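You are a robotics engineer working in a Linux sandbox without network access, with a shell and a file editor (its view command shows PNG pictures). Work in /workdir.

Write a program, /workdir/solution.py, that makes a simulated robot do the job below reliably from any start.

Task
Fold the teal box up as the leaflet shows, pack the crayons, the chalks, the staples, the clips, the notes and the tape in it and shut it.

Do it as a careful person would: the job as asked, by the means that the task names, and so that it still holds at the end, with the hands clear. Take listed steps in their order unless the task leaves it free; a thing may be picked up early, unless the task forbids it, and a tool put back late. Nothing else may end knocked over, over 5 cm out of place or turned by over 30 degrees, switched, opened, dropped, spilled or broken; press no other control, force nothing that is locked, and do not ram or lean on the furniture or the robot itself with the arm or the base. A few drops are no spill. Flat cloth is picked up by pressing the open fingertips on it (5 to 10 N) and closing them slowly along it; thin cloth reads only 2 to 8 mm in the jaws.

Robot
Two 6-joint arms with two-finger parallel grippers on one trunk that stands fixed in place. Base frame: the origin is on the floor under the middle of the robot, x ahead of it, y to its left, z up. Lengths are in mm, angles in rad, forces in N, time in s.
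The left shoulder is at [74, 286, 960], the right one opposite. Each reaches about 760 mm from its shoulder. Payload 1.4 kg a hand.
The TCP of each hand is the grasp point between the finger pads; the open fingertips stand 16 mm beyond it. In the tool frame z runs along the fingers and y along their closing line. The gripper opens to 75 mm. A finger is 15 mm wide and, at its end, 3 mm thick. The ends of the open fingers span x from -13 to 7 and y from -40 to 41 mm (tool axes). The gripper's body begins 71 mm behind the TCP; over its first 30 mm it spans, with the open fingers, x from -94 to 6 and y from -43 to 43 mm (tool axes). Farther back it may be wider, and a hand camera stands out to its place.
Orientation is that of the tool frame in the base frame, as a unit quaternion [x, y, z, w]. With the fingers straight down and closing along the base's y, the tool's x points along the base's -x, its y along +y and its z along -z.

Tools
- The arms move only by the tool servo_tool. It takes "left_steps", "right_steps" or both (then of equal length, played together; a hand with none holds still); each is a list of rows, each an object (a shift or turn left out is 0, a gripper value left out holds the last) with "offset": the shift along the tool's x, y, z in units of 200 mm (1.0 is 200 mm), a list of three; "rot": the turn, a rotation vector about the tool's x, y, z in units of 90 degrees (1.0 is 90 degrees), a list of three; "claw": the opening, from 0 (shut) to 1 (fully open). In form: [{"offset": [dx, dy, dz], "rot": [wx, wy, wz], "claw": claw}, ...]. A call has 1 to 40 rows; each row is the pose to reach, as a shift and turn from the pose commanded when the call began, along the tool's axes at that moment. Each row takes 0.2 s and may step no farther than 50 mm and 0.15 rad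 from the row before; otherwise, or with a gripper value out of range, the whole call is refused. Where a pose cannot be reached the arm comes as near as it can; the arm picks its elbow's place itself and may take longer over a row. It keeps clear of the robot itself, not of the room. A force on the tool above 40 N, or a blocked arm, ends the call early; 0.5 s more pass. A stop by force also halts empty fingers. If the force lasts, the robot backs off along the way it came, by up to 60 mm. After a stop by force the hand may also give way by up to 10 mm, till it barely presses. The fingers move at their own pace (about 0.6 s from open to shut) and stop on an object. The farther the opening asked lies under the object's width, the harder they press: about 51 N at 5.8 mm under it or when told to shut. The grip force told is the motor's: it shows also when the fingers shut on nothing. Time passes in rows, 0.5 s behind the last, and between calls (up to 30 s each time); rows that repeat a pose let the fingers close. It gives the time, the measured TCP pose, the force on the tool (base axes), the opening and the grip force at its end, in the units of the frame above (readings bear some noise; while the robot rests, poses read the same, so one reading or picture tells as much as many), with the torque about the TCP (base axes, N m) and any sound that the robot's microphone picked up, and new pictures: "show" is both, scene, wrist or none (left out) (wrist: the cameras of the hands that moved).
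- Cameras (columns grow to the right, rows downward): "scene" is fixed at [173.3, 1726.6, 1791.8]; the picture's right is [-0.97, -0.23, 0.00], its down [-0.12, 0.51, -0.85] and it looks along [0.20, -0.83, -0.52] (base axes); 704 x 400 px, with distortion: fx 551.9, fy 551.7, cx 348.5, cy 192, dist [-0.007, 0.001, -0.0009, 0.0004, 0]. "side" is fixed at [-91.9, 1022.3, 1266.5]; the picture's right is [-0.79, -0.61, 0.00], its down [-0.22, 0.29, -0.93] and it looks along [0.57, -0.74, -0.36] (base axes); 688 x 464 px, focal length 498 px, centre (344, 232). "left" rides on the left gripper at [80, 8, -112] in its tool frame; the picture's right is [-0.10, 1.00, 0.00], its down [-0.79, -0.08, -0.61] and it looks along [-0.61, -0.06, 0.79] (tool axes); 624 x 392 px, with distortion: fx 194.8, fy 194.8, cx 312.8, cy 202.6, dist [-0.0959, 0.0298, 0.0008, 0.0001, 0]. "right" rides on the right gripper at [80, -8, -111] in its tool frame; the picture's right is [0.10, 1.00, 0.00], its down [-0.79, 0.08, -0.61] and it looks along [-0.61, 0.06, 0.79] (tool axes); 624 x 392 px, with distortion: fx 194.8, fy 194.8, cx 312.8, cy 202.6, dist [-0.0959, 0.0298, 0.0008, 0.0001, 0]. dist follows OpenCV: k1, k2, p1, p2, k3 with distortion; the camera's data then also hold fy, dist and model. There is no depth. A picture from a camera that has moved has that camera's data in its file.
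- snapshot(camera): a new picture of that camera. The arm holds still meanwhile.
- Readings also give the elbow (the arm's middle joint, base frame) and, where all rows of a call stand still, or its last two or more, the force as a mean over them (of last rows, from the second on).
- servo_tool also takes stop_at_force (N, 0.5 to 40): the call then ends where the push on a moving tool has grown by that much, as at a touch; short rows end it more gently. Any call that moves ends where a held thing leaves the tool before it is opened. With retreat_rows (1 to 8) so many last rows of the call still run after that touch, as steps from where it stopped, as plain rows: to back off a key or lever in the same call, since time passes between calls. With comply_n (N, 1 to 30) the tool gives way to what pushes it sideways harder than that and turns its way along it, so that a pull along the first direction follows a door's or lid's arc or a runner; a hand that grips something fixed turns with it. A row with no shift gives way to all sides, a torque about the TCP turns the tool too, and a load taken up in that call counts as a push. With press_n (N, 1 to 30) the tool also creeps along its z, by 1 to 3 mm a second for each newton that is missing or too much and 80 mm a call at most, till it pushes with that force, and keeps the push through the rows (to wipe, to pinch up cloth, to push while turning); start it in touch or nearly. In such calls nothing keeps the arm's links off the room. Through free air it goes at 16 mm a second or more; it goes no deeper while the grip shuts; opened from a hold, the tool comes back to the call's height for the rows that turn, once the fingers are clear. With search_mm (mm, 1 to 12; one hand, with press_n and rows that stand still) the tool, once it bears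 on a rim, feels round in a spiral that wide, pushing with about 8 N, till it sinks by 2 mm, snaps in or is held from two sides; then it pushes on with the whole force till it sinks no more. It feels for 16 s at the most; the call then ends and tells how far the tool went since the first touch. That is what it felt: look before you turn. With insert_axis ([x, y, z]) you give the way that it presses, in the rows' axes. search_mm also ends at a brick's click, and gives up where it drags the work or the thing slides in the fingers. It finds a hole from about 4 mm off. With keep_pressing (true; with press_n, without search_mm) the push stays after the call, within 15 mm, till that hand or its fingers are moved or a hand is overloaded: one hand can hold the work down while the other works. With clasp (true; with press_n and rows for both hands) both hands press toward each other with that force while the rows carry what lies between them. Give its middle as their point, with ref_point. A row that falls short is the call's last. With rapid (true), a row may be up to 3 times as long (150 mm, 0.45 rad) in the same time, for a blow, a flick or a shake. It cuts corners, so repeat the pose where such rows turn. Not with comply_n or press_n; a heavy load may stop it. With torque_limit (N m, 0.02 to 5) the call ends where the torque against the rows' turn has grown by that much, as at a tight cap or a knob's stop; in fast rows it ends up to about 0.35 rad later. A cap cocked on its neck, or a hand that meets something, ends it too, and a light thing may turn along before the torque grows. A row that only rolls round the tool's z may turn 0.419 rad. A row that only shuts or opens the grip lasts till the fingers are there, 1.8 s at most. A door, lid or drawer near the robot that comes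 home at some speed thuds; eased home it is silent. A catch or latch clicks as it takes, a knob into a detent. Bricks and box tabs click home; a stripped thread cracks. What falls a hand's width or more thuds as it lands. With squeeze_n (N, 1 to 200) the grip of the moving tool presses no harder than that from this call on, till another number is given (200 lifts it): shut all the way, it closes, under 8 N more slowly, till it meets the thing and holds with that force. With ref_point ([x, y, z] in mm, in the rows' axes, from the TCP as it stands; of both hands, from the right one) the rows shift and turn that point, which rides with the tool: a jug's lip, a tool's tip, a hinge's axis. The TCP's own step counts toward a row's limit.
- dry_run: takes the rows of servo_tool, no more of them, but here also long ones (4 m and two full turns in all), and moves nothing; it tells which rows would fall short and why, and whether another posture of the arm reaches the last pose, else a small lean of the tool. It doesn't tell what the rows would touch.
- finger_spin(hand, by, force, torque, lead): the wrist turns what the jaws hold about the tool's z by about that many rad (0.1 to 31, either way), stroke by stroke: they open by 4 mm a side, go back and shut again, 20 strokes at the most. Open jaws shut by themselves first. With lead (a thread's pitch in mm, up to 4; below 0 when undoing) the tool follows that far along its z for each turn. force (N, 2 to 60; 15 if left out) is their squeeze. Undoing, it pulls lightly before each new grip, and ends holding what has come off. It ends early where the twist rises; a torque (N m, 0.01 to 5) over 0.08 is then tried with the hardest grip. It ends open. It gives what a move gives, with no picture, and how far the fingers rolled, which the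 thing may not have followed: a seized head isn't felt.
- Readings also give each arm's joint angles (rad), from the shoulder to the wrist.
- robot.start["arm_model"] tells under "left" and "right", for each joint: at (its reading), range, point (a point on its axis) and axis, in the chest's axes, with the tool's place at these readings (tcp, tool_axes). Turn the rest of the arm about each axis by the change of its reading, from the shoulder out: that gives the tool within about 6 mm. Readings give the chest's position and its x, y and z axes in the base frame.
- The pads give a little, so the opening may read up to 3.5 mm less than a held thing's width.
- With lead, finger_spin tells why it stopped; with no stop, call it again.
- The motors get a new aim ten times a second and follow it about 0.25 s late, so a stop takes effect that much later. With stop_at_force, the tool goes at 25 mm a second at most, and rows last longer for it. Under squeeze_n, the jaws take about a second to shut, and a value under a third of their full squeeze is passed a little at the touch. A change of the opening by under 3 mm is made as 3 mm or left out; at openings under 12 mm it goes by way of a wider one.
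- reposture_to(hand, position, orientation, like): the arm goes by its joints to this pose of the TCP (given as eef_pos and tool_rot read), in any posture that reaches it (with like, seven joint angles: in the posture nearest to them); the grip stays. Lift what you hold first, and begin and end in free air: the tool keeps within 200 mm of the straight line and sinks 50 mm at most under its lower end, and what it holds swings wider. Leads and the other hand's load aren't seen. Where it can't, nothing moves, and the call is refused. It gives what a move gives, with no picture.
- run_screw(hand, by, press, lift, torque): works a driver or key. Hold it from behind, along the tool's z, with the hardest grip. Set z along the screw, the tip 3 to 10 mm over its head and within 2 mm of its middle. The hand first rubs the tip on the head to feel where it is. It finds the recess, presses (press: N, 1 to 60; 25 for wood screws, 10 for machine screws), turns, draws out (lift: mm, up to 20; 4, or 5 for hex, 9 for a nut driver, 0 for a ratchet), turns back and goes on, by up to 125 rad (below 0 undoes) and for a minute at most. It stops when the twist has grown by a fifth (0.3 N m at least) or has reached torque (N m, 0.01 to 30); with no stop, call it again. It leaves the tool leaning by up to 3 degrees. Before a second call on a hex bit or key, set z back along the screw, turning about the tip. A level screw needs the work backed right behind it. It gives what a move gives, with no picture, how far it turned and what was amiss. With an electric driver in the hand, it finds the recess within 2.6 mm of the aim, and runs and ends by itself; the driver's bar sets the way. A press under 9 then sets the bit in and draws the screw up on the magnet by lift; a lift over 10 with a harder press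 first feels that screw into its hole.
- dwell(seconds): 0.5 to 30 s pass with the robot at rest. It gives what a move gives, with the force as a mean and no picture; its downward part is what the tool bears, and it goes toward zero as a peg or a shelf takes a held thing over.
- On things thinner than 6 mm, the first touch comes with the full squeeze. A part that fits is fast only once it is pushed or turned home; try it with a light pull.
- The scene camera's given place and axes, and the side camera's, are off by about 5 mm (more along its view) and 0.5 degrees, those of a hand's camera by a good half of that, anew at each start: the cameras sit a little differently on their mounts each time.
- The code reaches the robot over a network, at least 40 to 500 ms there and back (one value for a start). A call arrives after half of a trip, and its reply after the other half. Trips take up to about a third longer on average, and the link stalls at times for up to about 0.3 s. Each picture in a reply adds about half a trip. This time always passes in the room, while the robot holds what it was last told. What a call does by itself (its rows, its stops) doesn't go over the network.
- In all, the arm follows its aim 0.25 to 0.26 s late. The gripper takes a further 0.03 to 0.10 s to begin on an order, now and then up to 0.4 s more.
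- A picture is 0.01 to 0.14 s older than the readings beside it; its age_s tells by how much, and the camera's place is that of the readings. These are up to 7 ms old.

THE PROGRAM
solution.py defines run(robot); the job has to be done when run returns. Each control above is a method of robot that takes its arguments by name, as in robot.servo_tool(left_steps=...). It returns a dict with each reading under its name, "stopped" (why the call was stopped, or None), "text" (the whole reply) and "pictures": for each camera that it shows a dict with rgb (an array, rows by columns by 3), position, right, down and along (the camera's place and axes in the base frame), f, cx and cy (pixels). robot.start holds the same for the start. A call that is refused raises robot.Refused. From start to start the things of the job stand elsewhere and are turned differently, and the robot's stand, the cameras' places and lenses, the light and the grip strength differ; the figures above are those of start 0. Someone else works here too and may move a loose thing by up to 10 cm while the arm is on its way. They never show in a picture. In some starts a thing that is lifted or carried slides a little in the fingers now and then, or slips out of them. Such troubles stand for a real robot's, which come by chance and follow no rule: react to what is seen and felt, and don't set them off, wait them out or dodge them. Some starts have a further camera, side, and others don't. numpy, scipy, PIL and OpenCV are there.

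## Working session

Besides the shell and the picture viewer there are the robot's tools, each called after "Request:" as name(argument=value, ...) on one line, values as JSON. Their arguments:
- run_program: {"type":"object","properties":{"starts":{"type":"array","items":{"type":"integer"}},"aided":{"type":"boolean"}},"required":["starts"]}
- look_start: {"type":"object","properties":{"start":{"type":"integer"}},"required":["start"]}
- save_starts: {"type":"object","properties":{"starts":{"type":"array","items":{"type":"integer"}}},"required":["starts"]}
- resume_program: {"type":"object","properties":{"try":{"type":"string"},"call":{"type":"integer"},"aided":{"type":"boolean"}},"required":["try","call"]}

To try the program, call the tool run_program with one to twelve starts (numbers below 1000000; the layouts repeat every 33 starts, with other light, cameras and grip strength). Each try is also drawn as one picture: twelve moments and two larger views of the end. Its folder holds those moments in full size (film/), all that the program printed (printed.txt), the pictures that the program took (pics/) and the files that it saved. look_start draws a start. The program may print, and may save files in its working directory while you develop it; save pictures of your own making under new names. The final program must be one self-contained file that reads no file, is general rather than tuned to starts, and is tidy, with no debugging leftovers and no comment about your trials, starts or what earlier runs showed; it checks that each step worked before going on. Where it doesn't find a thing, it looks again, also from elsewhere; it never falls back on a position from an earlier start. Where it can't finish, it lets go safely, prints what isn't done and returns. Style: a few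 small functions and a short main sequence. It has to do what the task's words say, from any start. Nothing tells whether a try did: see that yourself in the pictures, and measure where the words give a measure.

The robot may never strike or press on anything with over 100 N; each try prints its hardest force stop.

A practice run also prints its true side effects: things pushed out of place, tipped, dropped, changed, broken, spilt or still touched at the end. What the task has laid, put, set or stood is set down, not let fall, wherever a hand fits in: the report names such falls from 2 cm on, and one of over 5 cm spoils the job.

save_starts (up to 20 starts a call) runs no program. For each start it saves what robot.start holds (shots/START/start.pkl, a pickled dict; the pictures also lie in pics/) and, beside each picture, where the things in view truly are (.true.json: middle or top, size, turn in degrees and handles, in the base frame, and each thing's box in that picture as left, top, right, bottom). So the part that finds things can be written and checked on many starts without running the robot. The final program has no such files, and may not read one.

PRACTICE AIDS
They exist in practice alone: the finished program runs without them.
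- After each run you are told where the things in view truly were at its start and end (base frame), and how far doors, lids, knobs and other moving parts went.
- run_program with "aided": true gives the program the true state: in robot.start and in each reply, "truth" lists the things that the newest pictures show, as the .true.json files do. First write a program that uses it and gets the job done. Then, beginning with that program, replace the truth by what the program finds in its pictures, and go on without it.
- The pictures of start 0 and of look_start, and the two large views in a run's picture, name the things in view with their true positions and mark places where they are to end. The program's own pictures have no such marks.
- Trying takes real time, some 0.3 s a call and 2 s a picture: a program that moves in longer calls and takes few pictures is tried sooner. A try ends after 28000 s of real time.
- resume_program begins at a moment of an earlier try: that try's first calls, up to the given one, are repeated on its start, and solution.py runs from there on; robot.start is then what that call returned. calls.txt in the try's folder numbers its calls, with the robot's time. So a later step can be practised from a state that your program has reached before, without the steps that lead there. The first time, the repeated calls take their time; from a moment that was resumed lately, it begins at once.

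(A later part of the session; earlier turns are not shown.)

```bash
cd /workdir; cat src/c_box.py src/c_things.py src/f_plan.py
```

```text
# ---------------------------------------------------------------- the box and how it is seen

CARD = 3.0


def mirrored(half):
    return half + [(-x, y) for x, y in reversed(half)]


def blank():
    """The panels: name -> parent, outward direction, distance of the hinge, outline."""
    panels = {
        'floor': (None, Y, 0, mirrored([(106.5, -74), (106.5, 74)])),
        'front wall': ('floor', -Y, 74, mirrored([(106.5, -119.1), (106.5, -74)])),
        'wall top': ('front wall', -Y, 119.1, mirrored([(103.9, -125.9), (103.9, -119.1)])),
        'inner wall': ('wall top', -Y, 125.9, mirrored(
            [(42, -169), (42, -172), (77, -172), (77, -169), (101.3, -169), (103.7, -125.9)])),
        'back wall': ('floor', Y, 74, mirrored([(106.5, 74), (106.5, 118.8)])),
        'lid': ('back wall', Y, 118.8, mirrored([(102.3, 118.8), (102.3, 257)])),
        'tuck': ('lid', Y, 257, mirrored([(97.8, 257), (85.4, 294.1)]))}
    right = {
        'side': ('floor', X, 106.5, [(106.5, -70.7), (152, -70.7), (152, 70.7), (106.5, 70.7)]),
        'front ear': ('side', -Y, 70.7, [(109.5, -70.7), (109.5, -129.4), (140, -129.4), (150, -109.7), (150, -70.7)]),
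        'back ear': ('side', Y, 70.7, [(150, 70.7), (150, 103.6), (140, 123.3), (109.5, 123.3), (109.5, 70.7)]),
        'wing': ('lid', X, 102.3, [(102.3, 126), (112, 130.5), (121, 137), (130.5, 149.5), (139.2, 166.8),
                                   (139.2, 236), (102.3, 251.2)])}
    for side, sign in (('right ', 1), ('left ', -1)):
        for name, (parent, outward, hinge, outline) in right.items():
            panels[side + name] = (side + parent if parent == 'side' else parent, outward * [sign, 1, 1], hinge,
                                   [(sign * x, y) for x, y in outline[::sign]])
    return panels


PANELS = blank()
NAMES = list(PANELS)
SIDES = ['left side', 'right side']
HINGES = np.array([outward * distance + Z * CARD / 2 for _, outward, distance, _ in PANELS.values()])
HINGE_AXES = np.array([np.cross(outward, Z) for _, outward, _, _ in PANELS.values()])
SLOTS = [[(x, -70), (x, -65), (x + 36.5, -65), (x + 36.5, -70)] for x in (-77.5, 41)]


def panel_map():
    """Which panel lies where in the flat blank, in cells of a quarter millimetre."""
    cells = np.full((2000, 1300), 255, np.uint8)
    for index, outline in [*enumerate(panel[3] for panel in PANELS.values()), *((255, slot) for slot in SLOTS)]:
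        cv2.fillPoly(cells, [np.int32((np.add(outline, [162, 190]) * 4).round())], index)
    return cells


def rim_points():
    """Points along the panels' rims in the flat blank: their panels, places and directions."""
    found = []
    for index, outline in [*enumerate(panel[3] for panel in PANELS.values()), *((0, slot) for slot in SLOTS)]:
        corners = np.c_[outline, np.full(len(outline), CARD / 2)]
        for a, b in zip(corners, np.roll(corners, -1, 0)):
            count = int(norm(b - a) / 5) if norm(b - a) > 9 else 0
            found += [(index, a + (b - a) * (k + 0.5) / count, unit(b - a)) for k in range(count)]
    return map(np.array, zip(*found))


def owners(points):
    """The panels in which these points of the flat blank lie."""
    column, row = np.clip(points[..., 0] * 4 + 648.5, 0, 1299), np.clip(points[..., 1] * 4 + 760.5, 0, 1999)
    return PANEL_MAP.take(np.int32(row) * 1300 + np.int32(column))


PANEL_MAP = panel_map()
RIM_PANEL, RIM_POINT, RIM_ALONG = rim_points()
RIM_CREASE = owners(RIM_POINT + np.cross(RIM_ALONG, Z)) < 255


def borne_by(names):
    """The numbers of these panels and of all that hang on them."""
    found = set(names)
    for name, (parent, *_) in PANELS.items():
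        found |= {name} if parent in found else set()
    return [NAMES.index(name) for name in found]


def panel_frames(angles):
    """For each panel, the pose that takes it from the flat blank to its place in the box frame."""
    frames = np.tile(np.eye(4), (len(NAMES), 1, 1))
    frames[:, :3, :3] = Rotation.from_rotvec(HINGE_AXES * np.radians([[angles[name]] for name in NAMES])).as_matrix()
    frames[:, :3, 3] = HINGES - carried(frames, HINGES, 0)
    for index, name in enumerate(NAMES[1:], 1):
        frames[index] = frames[NAMES.index(PANELS[name][0])] @ frames[index]
    return frames


def carried(frames, points, weight=1):
    return np.einsum('nij,nj->ni', frames[:, :3, :3], points) + weight * frames[:, :3, 3]


def cast(frames, rays, panels=range(len(NAMES))):
    """For rays from the frames' origin: the depth at which each meets these panels, and whether on a teal face."""
    back = np.float32(inv(frames[panels]))
    eyes, local = back[:, None, :3, 3:], (back[:, :3, :3] @ np.float32(rays.T))[:, None]
    height = eyes[:, :, 2] - CARD / 2
    reach = (np.sign(height) * np.float32([[1], [0], [-1]]) * CARD / 2 - height) / (local[:, :, 2] + 1e-9)
    spots = np.moveaxis(eyes[:, :, :2] + local[:, :, :2] * reach[:, :, None], 2, -1)
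    reach[(owners(spots) != np.reshape(panels, (-1, 1, 1))) | (reach <= 0)] = np.inf
    faces = np.where(abs(height[:, 0]) > CARD / 2, reach[:, 0], np.inf).min(0, initial=np.inf)
    depth = reach.min((0, 1), initial=np.inf)
    return depth, np.isfinite(faces) & (faces == depth)


def visible_rim(view, frames):
    """The rim points where a teal face should be seen to end: panels, places in the blank, pixels, normals."""
    facing = np.sign(inv(frames)[:, 2, 3] - CARD / 2)[RIM_PANEL]
    flat, own = RIM_POINT + np.outer(facing, Z) * CARD / 2, frames[RIM_PANEL]
    points = carried(own, flat)
    pixels, normals = view.outline(points, carried(own, RIM_ALONG, 0), carried(own, np.cross(RIM_ALONG, Z), 0))
    depth, inside = cast(frames, view.rays(pixels - 1.5 * normals))
    beyond, outside = cast(frames, view.rays(pixels + normals))
    good = inside & ~outside & (abs(depth - points[:, 2]) < 10) & (points[:, 2] > 30)
    good &= (sample(view.clear, pixels, 0) > 0) & (np.isinf(beyond) | ~RIM_CREASE)
    return RIM_PANEL[good], flat[good], pixels[good], normals[good]


def teal_edges(view, pixels, normals, reach):
    """Seek where the teal ends along each normal; gives that pixel and whether there is such an edge."""
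    def gate(inner, outer):
        purity = sample(view.purity, inner)
        return (purity > 0.22) & (sample(view.purity, outer) < 0.7 * purity) & (sample(view.clear, outer, 0) > 0)

    edges, fall = find_edges(view.tint, pixels, normals, reach, gate)
    return edges, fall > 4


def fit_box(view, frame, angles, loose, reaches, pivot, tilt, unknown=()):
    """Fit the box's pose and its loose angles (name -> slack) to the teal edges, but for those of unknown panels.

    Gives the pose, the angles, the spreads of the unknowns and the share of the expected edges that was found.
    """
    def state(x):
        moved = frame @ shift(*(pivot + x[3:6])) @ pose(rot(np.radians(x[:3]))) @ shift(*-pivot)
        return moved, {**angles, **{name: angles[name] + change for name, change in zip(loose, x[6:])}}

    def frames_of(x):
        moved, bent = state(x)
        return inv(view.pose) @ moved @ panel_frames(bent)

    slack = np.r_[tilt, tilt, 10, 30, 30, 5 * tilt, list(loose.values())]
    x, spread, share = 0 * slack, slack, 0
    for reach in reaches:
        panels, flat, pixels, normals = visible_rim(view, frames_of(x))
        edges, good = teal_edges(view, pixels, normals, reach)
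        good &= ~np.isin(panels, borne_by(unknown))
        if good.sum() < 25:
            return frame, angles, slack, 0

        def misses(x):
            return ((view.project(carried(frames_of(x)[panels], flat)) - edges) * normals).sum(1)[good]

        x, spread = settle(misses, x, slack, reach / 4)
        share = (abs(misses(x)) < 1.2).sum() / len(good)
    return *state(x), spread, share


class Coverage:
    """Where a view shows teal, and where neither that nor shadow or print, on a coarse grid."""

    def __init__(self, view, frame, angles, moving=()):
        pixels = np.argwhere(view.clear[::4, ::4])[:, ::-1] * 4
        bright = np.uint8(~view.teal & (view.value > 0.16)) * view.clear
        _, parts, stats, _ = cv2.connectedComponentsWithStats(cv2.morphologyEx(bright, cv2.MORPH_OPEN, np.ones((9, 9))))
        other = (parts > 0) & (stats[parts, cv2.CC_STAT_AREA] > 3000)
        self.teal, self.other = view.teal[pixels[:, 1], pixels[:, 0]], other[pixels[:, 1], pixels[:, 0]]
        self.teal &= (abs(apply(inv(frame), view.on_plane(pixels, TABLE)) - Y * 60) < [190, 270, 50]).all(1)
        self.rays, self.camera, self.moving = view.rays(pixels), inv(view.pose) @ frame, borne_by(moving)
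        self.still = cast(self.camera @ panel_frames(angles), self.rays, np.setdiff1d(range(len(NAMES)), self.moving))

    def mismatch(self, angles):
        """In how many spots teal is missing on the card or shows beside it, and in how many the card is in view."""
        depth, expected = cast(self.camera @ panel_frames(angles), self.rays, self.moving)
        depth, expected = np.minimum(depth, self.still[0]), expected | self.still[1]
        return (expected & self.other | self.teal & np.isinf(depth)).sum(), max(expected.sum(), 1)


def evidence(view, frame, angles, guesses):
    """How well a picture bears out each of these guesses at some of the angles."""
    coverage, scores = Coverage(view, frame, angles, guesses[0]), []
    for guess in guesses:
        found = teal_edges(view, *visible_rim(view, coverage.camera @ panel_frames({**angles, **guess}))[2:], 2.5)[1]
        scores.append(found.sum() - 0.6 * (~found).sum() - 0.25 * coverage.mismatch({**angles, **guess})[0])
    return np.array(scores)


def search_box(views, angles, places):
    """The place on the table (x, y, yaw), at or near one of those given, where the card covers most teal."""
    rows, columns = np.mgrid[20:2000:56, 20:1300:56].reshape(2, -1)
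    owner = PANEL_MAP[rows, columns]
    flat = np.c_[columns / 4 - 162, rows / 4 - 190, 0 * rows + CARD / 2][owner < 255]
    points = carried(panel_frames(angles)[owner[owner < 255]], flat)
    maps = [cv2.GaussianBlur(np.float32(view.teal * 1.3 - 0.3) * view.clear, (0, 0), 2) for view in views]

    def cover(place):
        return sum(sample(image, view.project(apply(inv(view.pose) @ on_table(*place), points))).mean()
                   for view, image in zip(views, maps)) / len(views)

    tries = [minimize(lambda place: -cover(place), start, method='Nelder-Mead',
                      options={'initial_simplex': start + np.vstack([np.zeros(3), np.diag([20, 20, 10])]),
                               'xatol': 0.5, 'fatol': 1})
             for start in np.array(sorted(places, key=cover)[-6:], float)]
    best = min(tries, key=lambda result: result.fun)
    return best.x, -best.fun
# ---------------------------------------------------------------- the things to pack and how they are seen

# A thing's frame lies in the middle of its bottom, with x along its length.  Its slot is where that goes in the box.
Thing = collections.namedtuple('Thing', 'size hue slot')
THINGS = {'crayons': Thing((75, 48, 18), 20, (-60, 0, 3)), 'chalks': Thing((75, 44, 18), 267, (0, 0, 3)),
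          'staples': Thing((62, 34, 17), 224, (-60, 0, 21)), 'clips': Thing((56, 38, 18), 0, (0, 0, 21)),
          'notes': Thing((50, 50, 18), 51, (60, 0, 3)), 'tape': Thing((43, 43, 18), 339, (60, 0, 21))}
BOARD, GRIP = TABLE + 12, 20


def corners_of(name):
    length, width, height = THINGS[name].size
    rim = np.array(cos_sin(np.arange(0, 360, 15))).T if name == 'tape' else np.array([(1, 1), (1, -1), (-1, -1), (-1, 1)])
    return np.array([(x * length / 2, y * width / 2, z) for x, y in rim for z in (0, height)])


def patches(view, name):
    """The outlines of the patches of a thing's colour."""
    off = abs(wrap(view.hue - THINGS[name].hue))
    mask = np.uint8((off < (5.5 if name == 'notes' else 9)) & (view.colour > 0.25) & (view.value > 0.22))
    mask = cv2.morphologyEx(mask, cv2.MORPH_OPEN, np.ones((2, 2), np.uint8), anchor=(0, 0))
    count, parts = cv2.connectedComponents(cv2.dilate(mask, np.ones((7, 7), np.uint8)))
    found = [np.argwhere((parts == part) & (mask > 0))[:, ::-1] for part in range(1, count)]
    return [cv2.convexHull(np.int32(pixels))[:, 0] for pixels in found if len(pixels) >= 40]


def fit_thing(view, name, patch, level):
    """The frame of a thing standing at this level that fits a patch best, and by how many mm it misses."""
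    directions, rays = np.array(cos_sin(np.arange(0, 360, 10))), view.rays(patch)
    towards = unit(unit(rays).mean(0))
    facing = rot(unit(np.cross(Z, towards)) * np.arccos(towards[2]))
    middle = view.on_plane([patch.mean(0)], level + 9)[0]
    distance = norm(middle - view.pose[:3, 3])

    def extents(points):
        points = points @ facing
        return distance * (points[:, :2] / points[:, 2:] @ directions).max(0)

    def frame_of(x):
        return shift(x[0], x[1], level) @ turn(Z, x[2])

    def misses(x):
        return extents(apply(inv(view.pose) @ frame_of(x), corners_of(name))) - extents(rays)

    best = min((least_squares(misses, [*middle[:2], yaw], max_nfev=12) for yaw in (0, 60, 120)), key=lambda fit: fit.cost)
    return np.sqrt(np.mean(best.fun ** 2)), frame_of(best.x)


def locate(views, name, level):
    """The frame of a thing that stands at this level, by the view that shows it best, or None."""
    fits = [fit_thing(view, name, patch, level) for view in views for patch in patches(view, name)
            if norm(view.on_plane([patch.mean(0)], level)[0] - [450, 0, TABLE]) < 600]
    miss, frame = min(fits, key=lambda fit: fit[0], default=(np.inf, None))
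    trace(None, None, f'locate {name} {miss:.1f} {None if frame is None else place_of(frame).round()} {np.sort([f[0] for f in fits])[:5]}')
    return frame if miss < 4.5 else None
# ---------------------------------------------------------------- choosing how to work, and where

# Ways to do a step: for each, its data, the hand's poses in the box frame and a penalty.  The footing must lie on
# the table.  Where the step takes two hands, the other one presses the box down at one of the held points.
# The working hand bears down with the given force.
Ways = collections.namedtuple('Ways', 'options poses penalties footing held down', defaults=(None, 0))

HOLD = 14
LEANS = np.array([turn(X, tilt) @ turn(Y, -pitch) @ turn(Z, roll)
                  for tilt in (0, -20, 20) for roll in (0, -45, 45) for pitch in (10, 25, 40)])


def clearance(poses, gap, points):
    """How far the hand stays from these points, and its body from the table, in each pose in the box frame."""
    parts = hand_parts(gap)
    room = spots_at(poses, np.vstack([parts[0][4:], parts[1][4:], *parts[2:]]))[..., 2].min(-1)
    local = (points - poses[..., None, :3, 3]) @ poses[..., :3, :3]
    for part in parts:
        faces = np.unique(ConvexHull(part).equations.round(3), axis=0)
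        room = np.minimum(room, (local @ faces[:, :3].T + faces[:, 3]).max(-1).min(-1))
    return room


def strain(room):
    return 40 * np.maximum(0.3 - room, 0) + 1e3 * np.maximum(0.08 - room, 0)


def arms_apart(first, second):
    """The room between two arms, for each set of balls of the first with each of the second."""
    count = first.shape[-2]
    a, b = (np.float32(balls).reshape(*balls.shape[:-3], -1, 3) for balls in (first, second))
    squares = (a * a).sum(-1)[..., None] + (b * b).sum(-1)[..., None, :] - 2 * a @ np.swapaxes(b, -1, -2)
    between = np.sqrt(abs(squares)).reshape(*first.shape[:-1], -1, count) - np.float32(RADII[:count])
    return (between.min(-1) - RADII[:count, None]).min(-2)


def holds(arm, frames, points, leans):
    """Poses in which an arm could press on these points of the box, for each of the frames."""
    spots = spots_at(frames, points)
    out = unit((spots - arm.shoulder) * [1, 1, 0])
    poses = np.tile(np.eye(4), (*spots.shape[:2], 1, 1))
    poses[..., :3, :] = np.stack([-out, np.cross(Z, out), 0 * out - Z, spots], -1)
    return (poses[:, :, None] @ leans).reshape(len(frames), -1, 4, 4)


def costs(job, ways, frames):
    """The cost of each way for each arm, with the box in each of these frames."""
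    poses = frames[:, None, None] @ ways.poses
    overhang = np.maximum(job.edge - spots_at(frames, ways.footing)[..., 0].min(1), 0)
    table = np.stack([strain(arm.room(poses, ways.down).min(2)) for arm in job.arms], 1) + ways.penalties
    reach = np.stack([norm(poses[..., :2, 3] - arm.shoulder[:2], axis=-1).max(2) for arm in job.arms], 1)
    table += np.maximum(reach - 450, 0) / 6 + 5 * overhang[:, None, None] + 3 * intrusion(job, poses).max(2)[:, None]
    for index, holder in enumerate(job.arms[::-1] if ways.held is not None else []):
        hopeful = table[:, index].min(1) <= max(table[:, index].min(), 150)
        spots = frames[hopeful, None] @ ways.held if ways.held.ndim == 3 else holds(holder, frames[hopeful], ways.held, LEANS[:3])
        theirs = job.arms[index].balls(poses[hopeful])[..., :7, :]
        between = np.min([arms_apart(holder.balls(holder.told(spots, down))[..., :7, :], theirs[:, :, end])
                          for down in (0, HOLD) for end in (0, -1)], 0)
        own = strain(holder.room(spots, HOLD)) + 30 * (1 + spots[..., 2, 2]) + 3 * intrusion(job, spots)
        table[hopeful, index] += (own[..., None] + np.maximum(45 - between, 0)).min(1)
        table[~hopeful, index] += 300
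    return table


def choose(job, ways):
    """The best arm and way where the box lies; the other arm is parked."""
    table = costs(job, ways, job.frame[None])[0]
    arm, way = np.unravel_index(table.argmin(), table.shape)
    park(job, job.arms[1 - arm])
    trace(job, job.arms[arm], f'choose {table.min():.0f}')
    return job.arms[arm], ways.options[way]


def best_hold(job, worker, aims, wanted, obstacles):
    """Of these poses for the other hand, the one that keeps best away from the obstacles and from the worker."""
    arm = job.other(worker)
    room = arm.room(wanted, HOLD)
    wanted = wanted[np.argsort(-room)[:max((room > 0).sum(), 10)]]
    both = np.array([arm.strained(Aim(spot, 0, -HOLD * Z)) for spot in wanted])
    theirs = worker.balls(np.array([worker.strained(aim) for aim in aims]))
    hands = np.min([arms_apart(arm.balls(poses), theirs[:, kind]).min(1)
                    for poses, kind in ((both[:, 0], 0), (both[:, 1], 1), (shift(0, 0, 70) @ both[:, 0], 0))], 0)
    walls = clearance(inv(job.frame) @ both[:, 0], 0, obstacles)
    room = arm.room(both).min(1)
    walls = np.minimum(walls, 12) - intrusion(job, both[:, 0])
    best = (np.minimum(hands, 45) + 4 * walls - strain(room) - 20 * both[:, 0, 2, 2]).argmax()
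    spot = inv(job.frame) @ both[best, 0]
    trace(job, arm, f'choose hold {spot[:3, 3]} {spot[:3, 2].round(2)} hands {hands[best]:.0f} walls {walls[best]:.0f} room {room[best]:.2f}')
    return spot


def press(job, arm, spot, gap=None, force=HOLD):
    """Come down gently on a spot of the box and bear on it."""
    job.move(arm, job.aims([shift(0, 0, 13) @ spot], gap), squeeze_n=200)
    job.move(arm, job.aims([shift(0, 0, -3) @ spot] * 2) + job.aims([spot], down=force), step=1.7)


def hold_floor(job, worker, aims, points):
    """Press the floor down at one of the points with the other hand."""
    arm = job.other(worker)
    spot = best_hold(job, worker, [Aim(worker.goal), *aims], holds(arm, job.frame[None], points, LEANS)[0], job.raised())
    job.travel(arm, job.frame @ shift(0, 0, 70) @ spot, 0)
    press(job, arm, spot)


def lift_off(job, arm):
    job.move(arm, [Aim(), Aim(shift(0, 0, 8) @ arm.goal), Aim(shift(0, 0, 100) @ arm.goal)])
    park(job, arm)


def pinch(point, direction, flip):
    """The jaws across the flat card, their tips at this point of it and pointing this way along it."""
    along = np.r_[cos_sin(direction), 0]
    return pose(np.array([np.cross(flip * Z, along), flip * Z, along]).T, [*point, CARD / 2])


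def side_grips(job, rows, depth):
    """Grips from above on the sides that stand up, and their penalties."""
    sides = {name: sign for name, sign in (('left side', -1), ('right side', 1)) if job.angles[name] > 50}
    grips = np.array([job.panel(name) @ pinch((sign * (152 - depth), y), 90 + sign * 90 + pitch, flip)
                      for name, sign in sides.items() for y in rows for pitch in range(-30, 31, 10) for flip in (1, -1)])
    return grips, 3 * np.maximum(8 - clearance(grips, 24, job.raised(sides)), 0)


def grasp(job, arm, grip, gap, force):
    """Close the jaws on a standing panel."""
    hover(job, arm, grip @ shift(0, 0, -45), gap, 25)
    job.move(arm, job.aims([grip @ shift(0, 0, -45), grip]), step=12)
    job.move(arm, job.aims([grip] * 4, 0), squeeze_n=force)
    if arm.opening < 0.8:
        raise Stopped


def release(job, arm, gap):
    back = arm.goal @ shift(0, 0, -45)
    job.move(arm, [Aim()] * 2 + [Aim(None, gap)] * 3 + [Aim(back), Aim(shift(0, 0, 45) @ back)], squeeze_n=200)


def crowding(job, frames):
    """By how much the box comes too near to other things, or to the robot, in each of these frames."""
    rim = spots_at(frames, job.rim()[::6])
    return np.maximum(12 - np.minimum(on_map(job.clearing, rim), rim[..., 0] - 100).min(-1), 0)


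def plan_carry(job, place):
    """An arm, a grip and a clear route by which the box slides to a place, if there are any."""
    start, parts = place_of(job.frame), np.linspace(0, 1, 13)
    change = np.r_[place[:2] - start[:2], wrap(place[2] - start[2])]
    grips, penalties = side_grips(job, (-30, 0, 30), 28)
    for bow in ((0, 0), (-50, 0), (0, 50), (-50, 50), (-100, 0), (0, -50)):
        route = np.array([on_table(*start + change * part + np.r_[bow, 0] * np.sin(np.pi * part)) for part in parts])
        rooms = np.array([arm.room(route[:, None] @ grips).min(0) for arm in job.arms])
        rooms -= intrusion(job, route[:, None] @ grips).max(0) / 50
        arm, grip = np.unravel_index((strain(rooms) + penalties + 30 * grips[:, 2, 2]).argmin(), rooms.shape)
        if rooms[arm, grip] > 0.02 and crowding(job, route).max() <= crowding(job, job.frame) + 1:
            return job.arms[arm], grips[grip], route


def carry(job, arm, grip, route):
    """Take the box by a side and slide it along a route."""
    park(job, job.other(arm))
    grasp(job, arm, grip, 30, 30)
    job.move(arm, [Aim(shift(0, 0, 4) @ frame @ grip) for frame in route] + [Aim(route[-1] @ grip)], step=15)
    job.frame = route[-1]
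    release(job, arm, 30)
    look(job, arm)


def arrange(job, steps, limit=14, urgent=1):
    """Unless the urgent first of these steps go well where the box lies, slide it to where all of them go best."""
    here = max(costs(job, ways, job.frame[None]).min() for ways in steps[:urgent])
    if here <= limit or max(map(job.angles.get, SIDES)) <= 50:
        return
    places = np.array(list(itertools.product(job.edge + np.arange(50, 320, 25), range(-60, 500, 35), range(-180, 180, 15))))
    frames = np.array([on_table(*place) for place in places])
    clear = (crowding(job, frames) == 0) & (spots_at(frames, [job.rim().mean(0)])[:, 0, 0] > job.edge + 70)
    places, frames = places[clear], frames[clear]
    each = np.array([np.concatenate([costs(job, ways, frames[index:index + 200]).min((1, 2))
                                     for index in range(0, len(frames), 200)]) for ways in steps])
    change = places - place_of(job.frame)
    worst = each[:urgent].max(0)
    total = worst + np.minimum(each, 2 * limit).sum(0) + norm(change[:, :2], axis=1) / 40 + abs(wrap(change[:, 2])) / 15
    for index in np.argsort(total)[:150]:
        plan = worst[index] < here - 10 and plan_carry(job, places[index])
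        if plan:
            trace(job, plan[0], f'arrange {here:.0f} -> {places[index]} {each[:, index].round()}')
            return carry(job, *plan)


def attempt(job, step, *details):
    """Do a step; if a move of it is cut short, get the hands free."""
    try:
        step(*details)
    except Stopped:
        recover(job)


def review(job, guesses):
    """Find out with the nearer hand's camera which of the guesses at the box's angles has come true."""
    arm = min(job.arms, key=lambda arm: norm(job.local(arm)[:3, 3]))
    park(job, job.other(arm))
    examine(job, arm, guesses)
    mark(job)


def work_on(job, name, wanted, step, tries, gain=60):
    """Repeat a step till a panel rests at the wanted angle or beyond, looking after each time; tells whether it does."""
    for _ in range(tries):
        if job.angles[name] >= wanted:
            break
        attempt(job, step)
        before = job.angles[name]
        review(job, outcomes(job, name, max(before - 12, -60 * ('ear' in name)), min(before + gain, 108)))
    return job.angles[name] >= wanted
```

```bash
cd /workdir; cat src/g_fold.py src/h_tray.py
```

```text
# ---------------------------------------------------------------- creasing a flap with one hand

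LEAN, NIP = 50, 9


class Crease:
    """A way for the jaws to stand across a hinge: one finger on the flat card, the other beyond the flap's edge."""

    def __init__(self, name, along, flip, pitch):
        _, self.outward, distance, outline = PANELS[name]
        self.length = max(np.dot(outline, self.outward[:2])) - distance
        self.force = 2.1 * np.ptp(np.dot(outline, np.cross(Z, self.outward)[:2])) / self.length
        self.hinge = self.outward * distance + abs(np.cross(Z, self.outward)) * along
        self.name, self.flip, self.pitch = name, flip, pitch

    def pose(self, inside, lean, gap, height=0):
        """The inner fingertip this far inside the hinge, the hand leaning inward over it."""
        cos, sin = cos_sin(lean)
        span, across = self.outward * cos + Z * sin, self.flip * np.cross(self.outward, Z)
        along = self.outward * sin - Z * cos
        axes = np.array([across, np.cross(along, across), along]).T @ turn(Y, -self.pitch)[:3, :3]
        corner = axes[:, 0] * (5 if self.pitch > 0 else -7 if self.pitch < 0 else 0)
        return pose(axes, self.hinge - self.outward * inside + Z * (CARD + height) + span * gap / 2 - corner)

    def stance(self, inside, angle, depth):
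        """The lean and the gap at which the outer finger holds the flap at this angle, its edge that far up the pad."""
        cos, sin = cos_sin(angle)
        edge = np.array([inside + self.length * cos, self.length * sin - CARD / 2])
        face = edge - 9 * np.array([cos, sin]) + CARD / 2 * np.array([sin, -cos])
        lean = heading(edge) - np.degrees(np.arcsin(min(depth / norm(edge), 1)))
        lean = np.clip(min(max(lean, angle - 90), heading(face)), -3, LEAN)
        crossing = (inside * sin + CARD) / np.sin(np.radians(angle - lean)) if angle > 90 + lean else 0
        return lean, max(edge @ cos_sin(lean), crossing)


def crease_ways(job, name):
    middle = 200 if 'wing' in name else 0
    options = [Crease(name, middle + along, flip, pitch)
               for along in (-16, 16) for flip in (1, -1) for pitch in range(-15, 36, 5)]
    poses = np.array([[way.pose(20, lean, 50) for lean in (-3, LEAN)] for way in options])
    free = clearance(poses, 50, job.raised([name, *(other for other in NAMES if PANELS[other][0] == name)])).min(1)
    footing = [way.hinge + way.outward * reach for way in (options[0], options[-1]) for reach in (15, -60)]
    return Ways(options, poses, [abs(way.pitch) for way in options] + 10 * np.maximum(10 - free, 0), footing, down=27)


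def stand(job, arm, way, inside, lean, gap, force):
    """Set the inner finger down on the card and press."""
    hover(job, arm, way.pose(inside, lean, gap), gap, 45)
    press(job, arm, way.pose(inside, lean, gap), gap, force)


def let_go(job, arm, way, inside, held, free):
    """Let the flap spring back, going from one lean and gap to another about the inner finger, and lift the hand off."""
    stances = np.linspace(held, free, 6)[1:]
    job.move(arm, [Aim(job.frame @ way.pose(inside, lean, gap), gap, -6 * Z) for lean, gap in stances])
    job.move(arm, job.aims([way.pose(inside, *free, height) for height in (0, 6, 70)]))


def pry(job, arm, way, down=26):
    """Break a flat flap's crease: nip its cut edge against the finger on the card and rock the hand inward."""
    gap = way.length + NIP + 5.5
    stand(job, arm, way, NIP, -4, gap, down)
    job.move(arm, job.aims([way.pose(NIP, -4, gap - 5)] * 6, 0, down), squeeze_n=22)
    job.move(arm, job.aims([way.pose(NIP, lean, gap - 6) for lean in np.linspace(4, 32, 5)], 0, down))
    job.move(arm, job.aims([way.pose(NIP, LEAN, gap - 7)], 0, down), squeeze_n=2 * way.force)
    trace(job, arm, 'pry')
    let_go(job, arm, way, NIP, (LEAN, gap - 7), (10, JAWS))


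def flatten(job, arm, way, inside, seconds, force=29):
    """With the outer fingertip on the flap that leans far over, press it down onto the card and let it up again."""
    def aim(angle, force):
        cos, sin = cos_sin(angle)
        radius = min(way.length - 7, inside * cos_sin(48)[1] / cos_sin(228 - angle)[1])
        tip = radius * np.array([cos, sin]) + CARD / 2 * np.array([sin, -cos - 1]) + [inside, 0]
        return Aim(job.frame @ way.pose(inside, heading(tip), norm(tip)), norm(tip), -force * Z)

    job.move(arm, [aim(angle, force) for angle in (138, 144, 150, 156, 162, 168, 174, 174, 174)], step=8, squeeze_n=200)
    job.wait(seconds)
    trace(job, arm, 'flat')
    job.move(arm, [aim(angle, force) for angle, force in ((165, 20), (150, 14), (135, 12))], step=8)


def fold_over(job, arm, way, most, seconds=0, down=24):
    """Stand one finger on the card and carry the raised flap over with the other, like a pair of compasses."""
    start = job.angles[way.name]
    depth = 12 if start > 50 else min(way.length * cos_sin(start)[1], 30)
    inside = max(spot for spot in range(10, int(way.length) + 7) if way.stance(spot, start, depth)[1] < JAWS - 7)
    lean, gap = way.stance(inside, start, depth)
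    most = min(most, LEAN + np.degrees(np.arccos(max((4 - inside * cos_sin(LEAN)[0]) / way.length, -1))))
    stand(job, arm, way, inside, lean, JAWS, down)
    stances = [(lean, gap)] * 4 + [way.stance(inside, angle, depth) for angle in np.r_[start:most:6, [most] * 3]]
    job.move(arm, [Aim(job.frame @ way.pose(inside, lean, gap), max(gap - 4, 0), -down * Z)
                   for lean, gap in stances], squeeze_n=2.5 * way.force)
    trace(job, arm, f'fold {inside} {most:.0f} {stances[-1][0]:.0f} {stances[-1][1]:.0f}')
    if seconds:
        flatten(job, arm, way, inside, seconds)
    let_go(job, arm, way, inside, stances[-1], (max(lean, 3), JAWS))


def crease(job, name, wanted, later=(), tries=9):
    """Bend a flap of the flat card so far over that it comes to rest at the wanted angle."""
    def step():
        arrange(job, [crease_ways(job, flap) for flap in (name, *later)])
        arm, way = choose(job, crease_ways(job, name))
        trace(job, arm, f'choose way {way.flip} {way.pitch}')
        if job.angles[name] < 8:
            pry(job, arm, way)
        elif job.angles[name] <= 50:
            fold_over(job, arm, way, 117)
        else:
            fold_over(job, arm, way, 132 if wanted > 75 else 126, 0 if wanted < 75 else 3 if 'side' in name and job.angles[name] < 80 else 14)

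    return work_on(job, name, wanted, step, tries)
# ---------------------------------------------------------------- ears and walls

FINGERTIPS = np.array([(x, y, z) for xs, half, z in (((-7, 5), 3, 0), ((-28, 5), 8.7, -30)) for x in xs for y in (-half, half)])


def floor_points(rows):
    return np.array([(x, y, CARD) for x in (-55, 0, 55) for y in rows])


def behind_ear(job, name, yaw, angle):
    """The pose in which the shut fingertips touch the back of an ear at this angle, leaning so that they alone do."""
    side, outward = PANELS[name][:2]
    ear = job.panel(name, {name: angle, side: 90})
    ahead, hand = ear[:3, 2], pointing((0, 0, 0), yaw)
    reaches = apply(hand, FINGERTIPS) @ ahead
    hand = turn(np.cross(ahead, Z), heading([30, reaches[4:].max() - reaches[:4].max() + 2])) @ hand
    corners = apply(hand, FINGERTIPS[:4])
    middle = corners.mean(0)
    height = np.interp(angle, (0, 60), (8.5, 20)) + middle[2] - corners[:, 2].min()
    depth = ((corners - middle) @ ahead).max()
    return shift(*apply(ear, (106.5 + height) * PANELS[side][1] + 113 * outward - depth * Z) - middle) @ hand


def ear_ways(job, name):
    """Hands for sweeping an ear.  They must touch it low down at first, or the side leans over and the ear jams."""
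    yaws = range(0, 360, 20)
    poses = np.array([[behind_ear(job, name, yaw, angle) for angle in (-68, -20, 30, 90, 145)] for yaw in yaws])
    free = clearance(poses, 0, job.raised([name])).min(1)
    penalties = 60 * (1 + poses[:, :, 2, 2]).mean(1) + 2 * np.maximum(5 - free, 0)
    return Ways(yaws, poses, penalties, floor_points([-40, 40]), floor_points(-PANELS[name][1][1] * np.array([-10, 35])))


def fold_ear(job, name, later=()):
    """Sweep an ear in with the shut fingertips, while the other hand holds the floor."""
    def sweep(yaw, end):
        start = job.angles[name]
        return [Aim(job.frame @ behind_ear(job, name, yaw, angle), 0,
                    job.frame[:3, :3] @ job.panel(name, {name: angle})[:3, 2] * np.clip((angle - start) / 10, 0, 1.8))
                for angle in np.linspace(start - 24, end, 18)]

    def step():
        ways, end = ear_ways(job, name), next(ends)
        arrange(job, [ways, *later])
        arm, yaw = choose(job, ways)
        hover(job, arm, inv(job.frame) @ sweep(yaw, end)[0].pose, 0, 70)
        aims = sweep(yaw, end)
        hold_floor(job, arm, aims, ways.held)
        job.move(arm, aims + aims[-1:] * 2, step=15)
        trace(job, arm, f'ear {yaw} {job.local(arm)[:3, 2].round(1)} {job.local(arm)[:3, 0].round(1)}')
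        back = [Aim(job.frame @ behind_ear(job, name, yaw, angle)) for angle in range(130, 49, -20)]
        job.move(arm, back + [Aim(shift(0, 0, 70) @ back[-1].pose)])
        lift_off(job, job.other(arm))

    ends = iter((143, 150, 157, 160, 160))
    require(work_on(job, name, 66, step, 5, 160), f'the {name} would not fold')


def tipped(wall, angle):
    """The tray's pose when tipped over a wall's hinge."""
    outward = PANELS[wall][1]
    return turn(np.cross(Z, outward), angle, 74 * outward)


def tip_ways(job, wall, most):
    outward = PANELS[wall][1]
    grips, penalties = side_grips(job, outward[1] * np.array([10, 25, 40]), 36)
    poses = np.array([tipped(wall, angle) for angle in np.linspace(0, most, 4)]) @ grips[:, None]
    beyond = job.raised()[(job.raised() @ outward > 120) | (job.raised()[:, 2] < 0)]
    penalties += 2 * np.maximum(18 - clearance(poses[:, -1], 0, beyond), 0) + 3 - grips[:, :3, 3] @ outward / 12
    return Ways(grips, poses, penalties, [(x, outward[1] * y, 0) for x in (-70, 70) for y in (0, 145)], down=9)


def raise_wall(job, wall, most, later=()):
    """Take the tray by a side and tip it over a wall's hinge, so that the table bends the wall up."""
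    def step():
        arrange(job, [tip_ways(job, wall, most), *later])
        arm, grip = choose(job, tip_ways(job, wall, most))
        grasp(job, arm, grip, 26, 200)
        route = [tipped(wall, angle) @ grip for angle in np.linspace(0, most, 13)]
        job.move(arm, job.aims(route + route[-1:] * 3, 0, 9))
        trace(job, arm, 'tip')
        job.move(arm, job.aims(route[::-2], 0, 2) + job.aims([grip]))
        release(job, arm, 34)

    require(work_on(job, wall, 22, step, 4), f'the {wall} would not rise')


# The front flap's way over the ears: the angles of its three creases, the hand's lean and gap, the push in and up.
ROLLING = [(90, 20, 9, 8, 55, 8, -6), (91, 45, 9, 8, 55, 6, -9), (91, 65, 9, 5, 55, 3, -10), (91, 88, 10, 0, 55, 0, -12),
           (91, 90, 25, 0, 44, -1, -16), (91, 85, 50, 0, 30, 0, -14), (91, 80, 80, 0, 14, 0, -10), (90, 90, 90, 0, 9, 0, -5)]
FLAP = ['front wall', 'wall top', 'inner wall']


def behind_flap(job, hand, wall, top, fold, lean, gap):
    """The pose with the inner fingertip behind the front flap's end, at these angles of its creases."""
    flip, pitch = hand
    edge = apply(job.panel('inner wall', dict(zip(FLAP, (wall, top, fold)))), [-20 * flip, -169, 0])
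    cos, sin = cos_sin(max(wall + top + fold, 100 - lean))
    tip = np.maximum(edge + 11 * np.array([0, cos, -sin]) - Y * 3 * (wall + top + fold < 190), [-np.inf, -np.inf, 0])
    return pointing(tip, 90, lean, 90 * flip) @ turn(Y, -pitch) @ shift(0, -flip * gap / 2, 0)


def astride(hand, rock=0):
    """The pose with the jaws deep down on both sides of the double wall."""
    flip, pitch = hand
    return pointing([-10 * flip, -68, 16], 90, 0, 90 * flip) @ turn(Y, -pitch) @ turn(Y, -rock, -15 * Z)


def roll_ways(job):
    hands = list(itertools.product((1, -1), (0, 10, 20)))
    poses = np.array([[behind_flap(job, hand, 30, 0, 0, 10, 55), behind_flap(job, hand, *ROLLING[0][:5]), astride(hand, -12),
                       astride(hand, 12), behind_flap(job, hand, *ROLLING[4][:5])] for hand in hands])
    return Ways(hands, poses, [10 - pitch / 2 for _, pitch in hands], floor_points([-74, 55]), floor_points([30, 55]), 16)


def top_ways():
    spots = np.array([turn(Y, tilt, np.array([0, -66, 50])) @ pointing([0, -66, 50], 90, 4, roll)
                      for tilt in range(-30, 31, 10) for roll in (0, 180)])
    return Ways(spots, spots[:, None], 60 * (1 + spots[:, 2, 2]), floor_points([-74, 0]), down=22)


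def rock_in(job, arm, hand):
    """Squeeze the double wall and rock it downward, so that its tabs find their slots."""
    job.move(arm, job.aims([astride(hand)] * 6, 0), squeeze_n=24)
    rocks = [astride(hand, rock) for rock in (0, 12, -12, 12, -12, 12, -12, 0) for _ in range(3)]
    job.move(arm, job.aims(rocks, 0, 21), step=10)
    trace(job, arm, 'rocked')
    job.move(arm, job.aims([astride(hand)] * 2) + job.aims([astride(hand)] * 4 + [shift(0, 0, 90) @ astride(hand)], 50),
             squeeze_n=200)


def roll_flap(job):
    """Roll the front flap over the ears with one finger and squeeze it shut against the other."""
    def path():
        wall, top, fold = (job.angles[name] for name in FLAP)
        rows = [(wall, top, fold, 10, 55, -2, 0), (max(70, wall), top + 5, fold + 4, 10, 55, 4, -1)]
        rows += [row for row in ROLLING if sum(row[:3]) > sum(rows[1][:3])]
        return [Aim(job.frame @ behind_flap(job, hand, *row[:5]), row[4], job.frame[:3, :3] @ [0, *row[5:]]) for row in rows]

    arrange(job, [roll_ways(job), top_ways()])
    arm, hand = choose(job, roll_ways(job))
    hover(job, arm, inv(job.frame) @ path()[0].pose, 55, 40)
    aims = path()
    hold_floor(job, arm, aims, floor_points([30, 55]))
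    for part in (aims[:-7], aims[-7:-5], aims[-5:-4], aims[-4:-2], aims[-2:] + [aims[-1]._replace(gap=0)] * 4):
        job.move(arm, part + part[-1:], step=5, squeeze_n=200)
        trace(job, arm, 'roll')
    shut = 7 < arm.opening < 12
    job.move(arm, [Aim(None, 20 if shut else 55)] * 3 + job.aims([astride(hand) if shut else shift(0, 0, 90) @ astride(hand)]), step=8)
    lift_off(job, job.other(arm))
    if shut:
        job.angles.update(dict.fromkeys([*FLAP, *SIDES, 'left front ear', 'right front ear'], 90))
        rock_in(job, arm, hand)


def seat_wall(job):
    """Press the double wall down on its top."""
    arrange(job, [top_ways()])
    arm, spot = choose(job, top_ways())
    hover(job, arm, spot, 0, 80)
    press(job, arm, spot, 0, 22)
    trace(job, arm, 'top')
    job.move(arm, job.aims([spot, shift(0, 0, 80) @ spot]))


def lock_wall(job):
    """Make the double front wall and work it down till its tabs click home."""
    for _ in range(5):
        if job.angles['inner wall'] != 90:
            attempt(job, roll_flap, job)
        if job.angles['inner wall'] != 90:
            review(job, [dict(zip(FLAP, (wall, top, fold))) for wall in range(20, 96, 8)
                         for top in range(0, 91, 10) for fold in (top / 4, 45)])
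    require(job.angles['inner wall'] == 90, 'the front flap would not go over the ears')
    for _ in range(5):
        mark(job)
        seat_wall(job)
        if job.clicks:
            return
        arm, hand = choose(job, roll_ways(job))
        hover(job, arm, astride(hand), 40)
        job.move(arm, job.aims([astride(hand)]), step=8)
        rock_in(job, arm, hand)
    raise Failed('the front wall would not lock')
```

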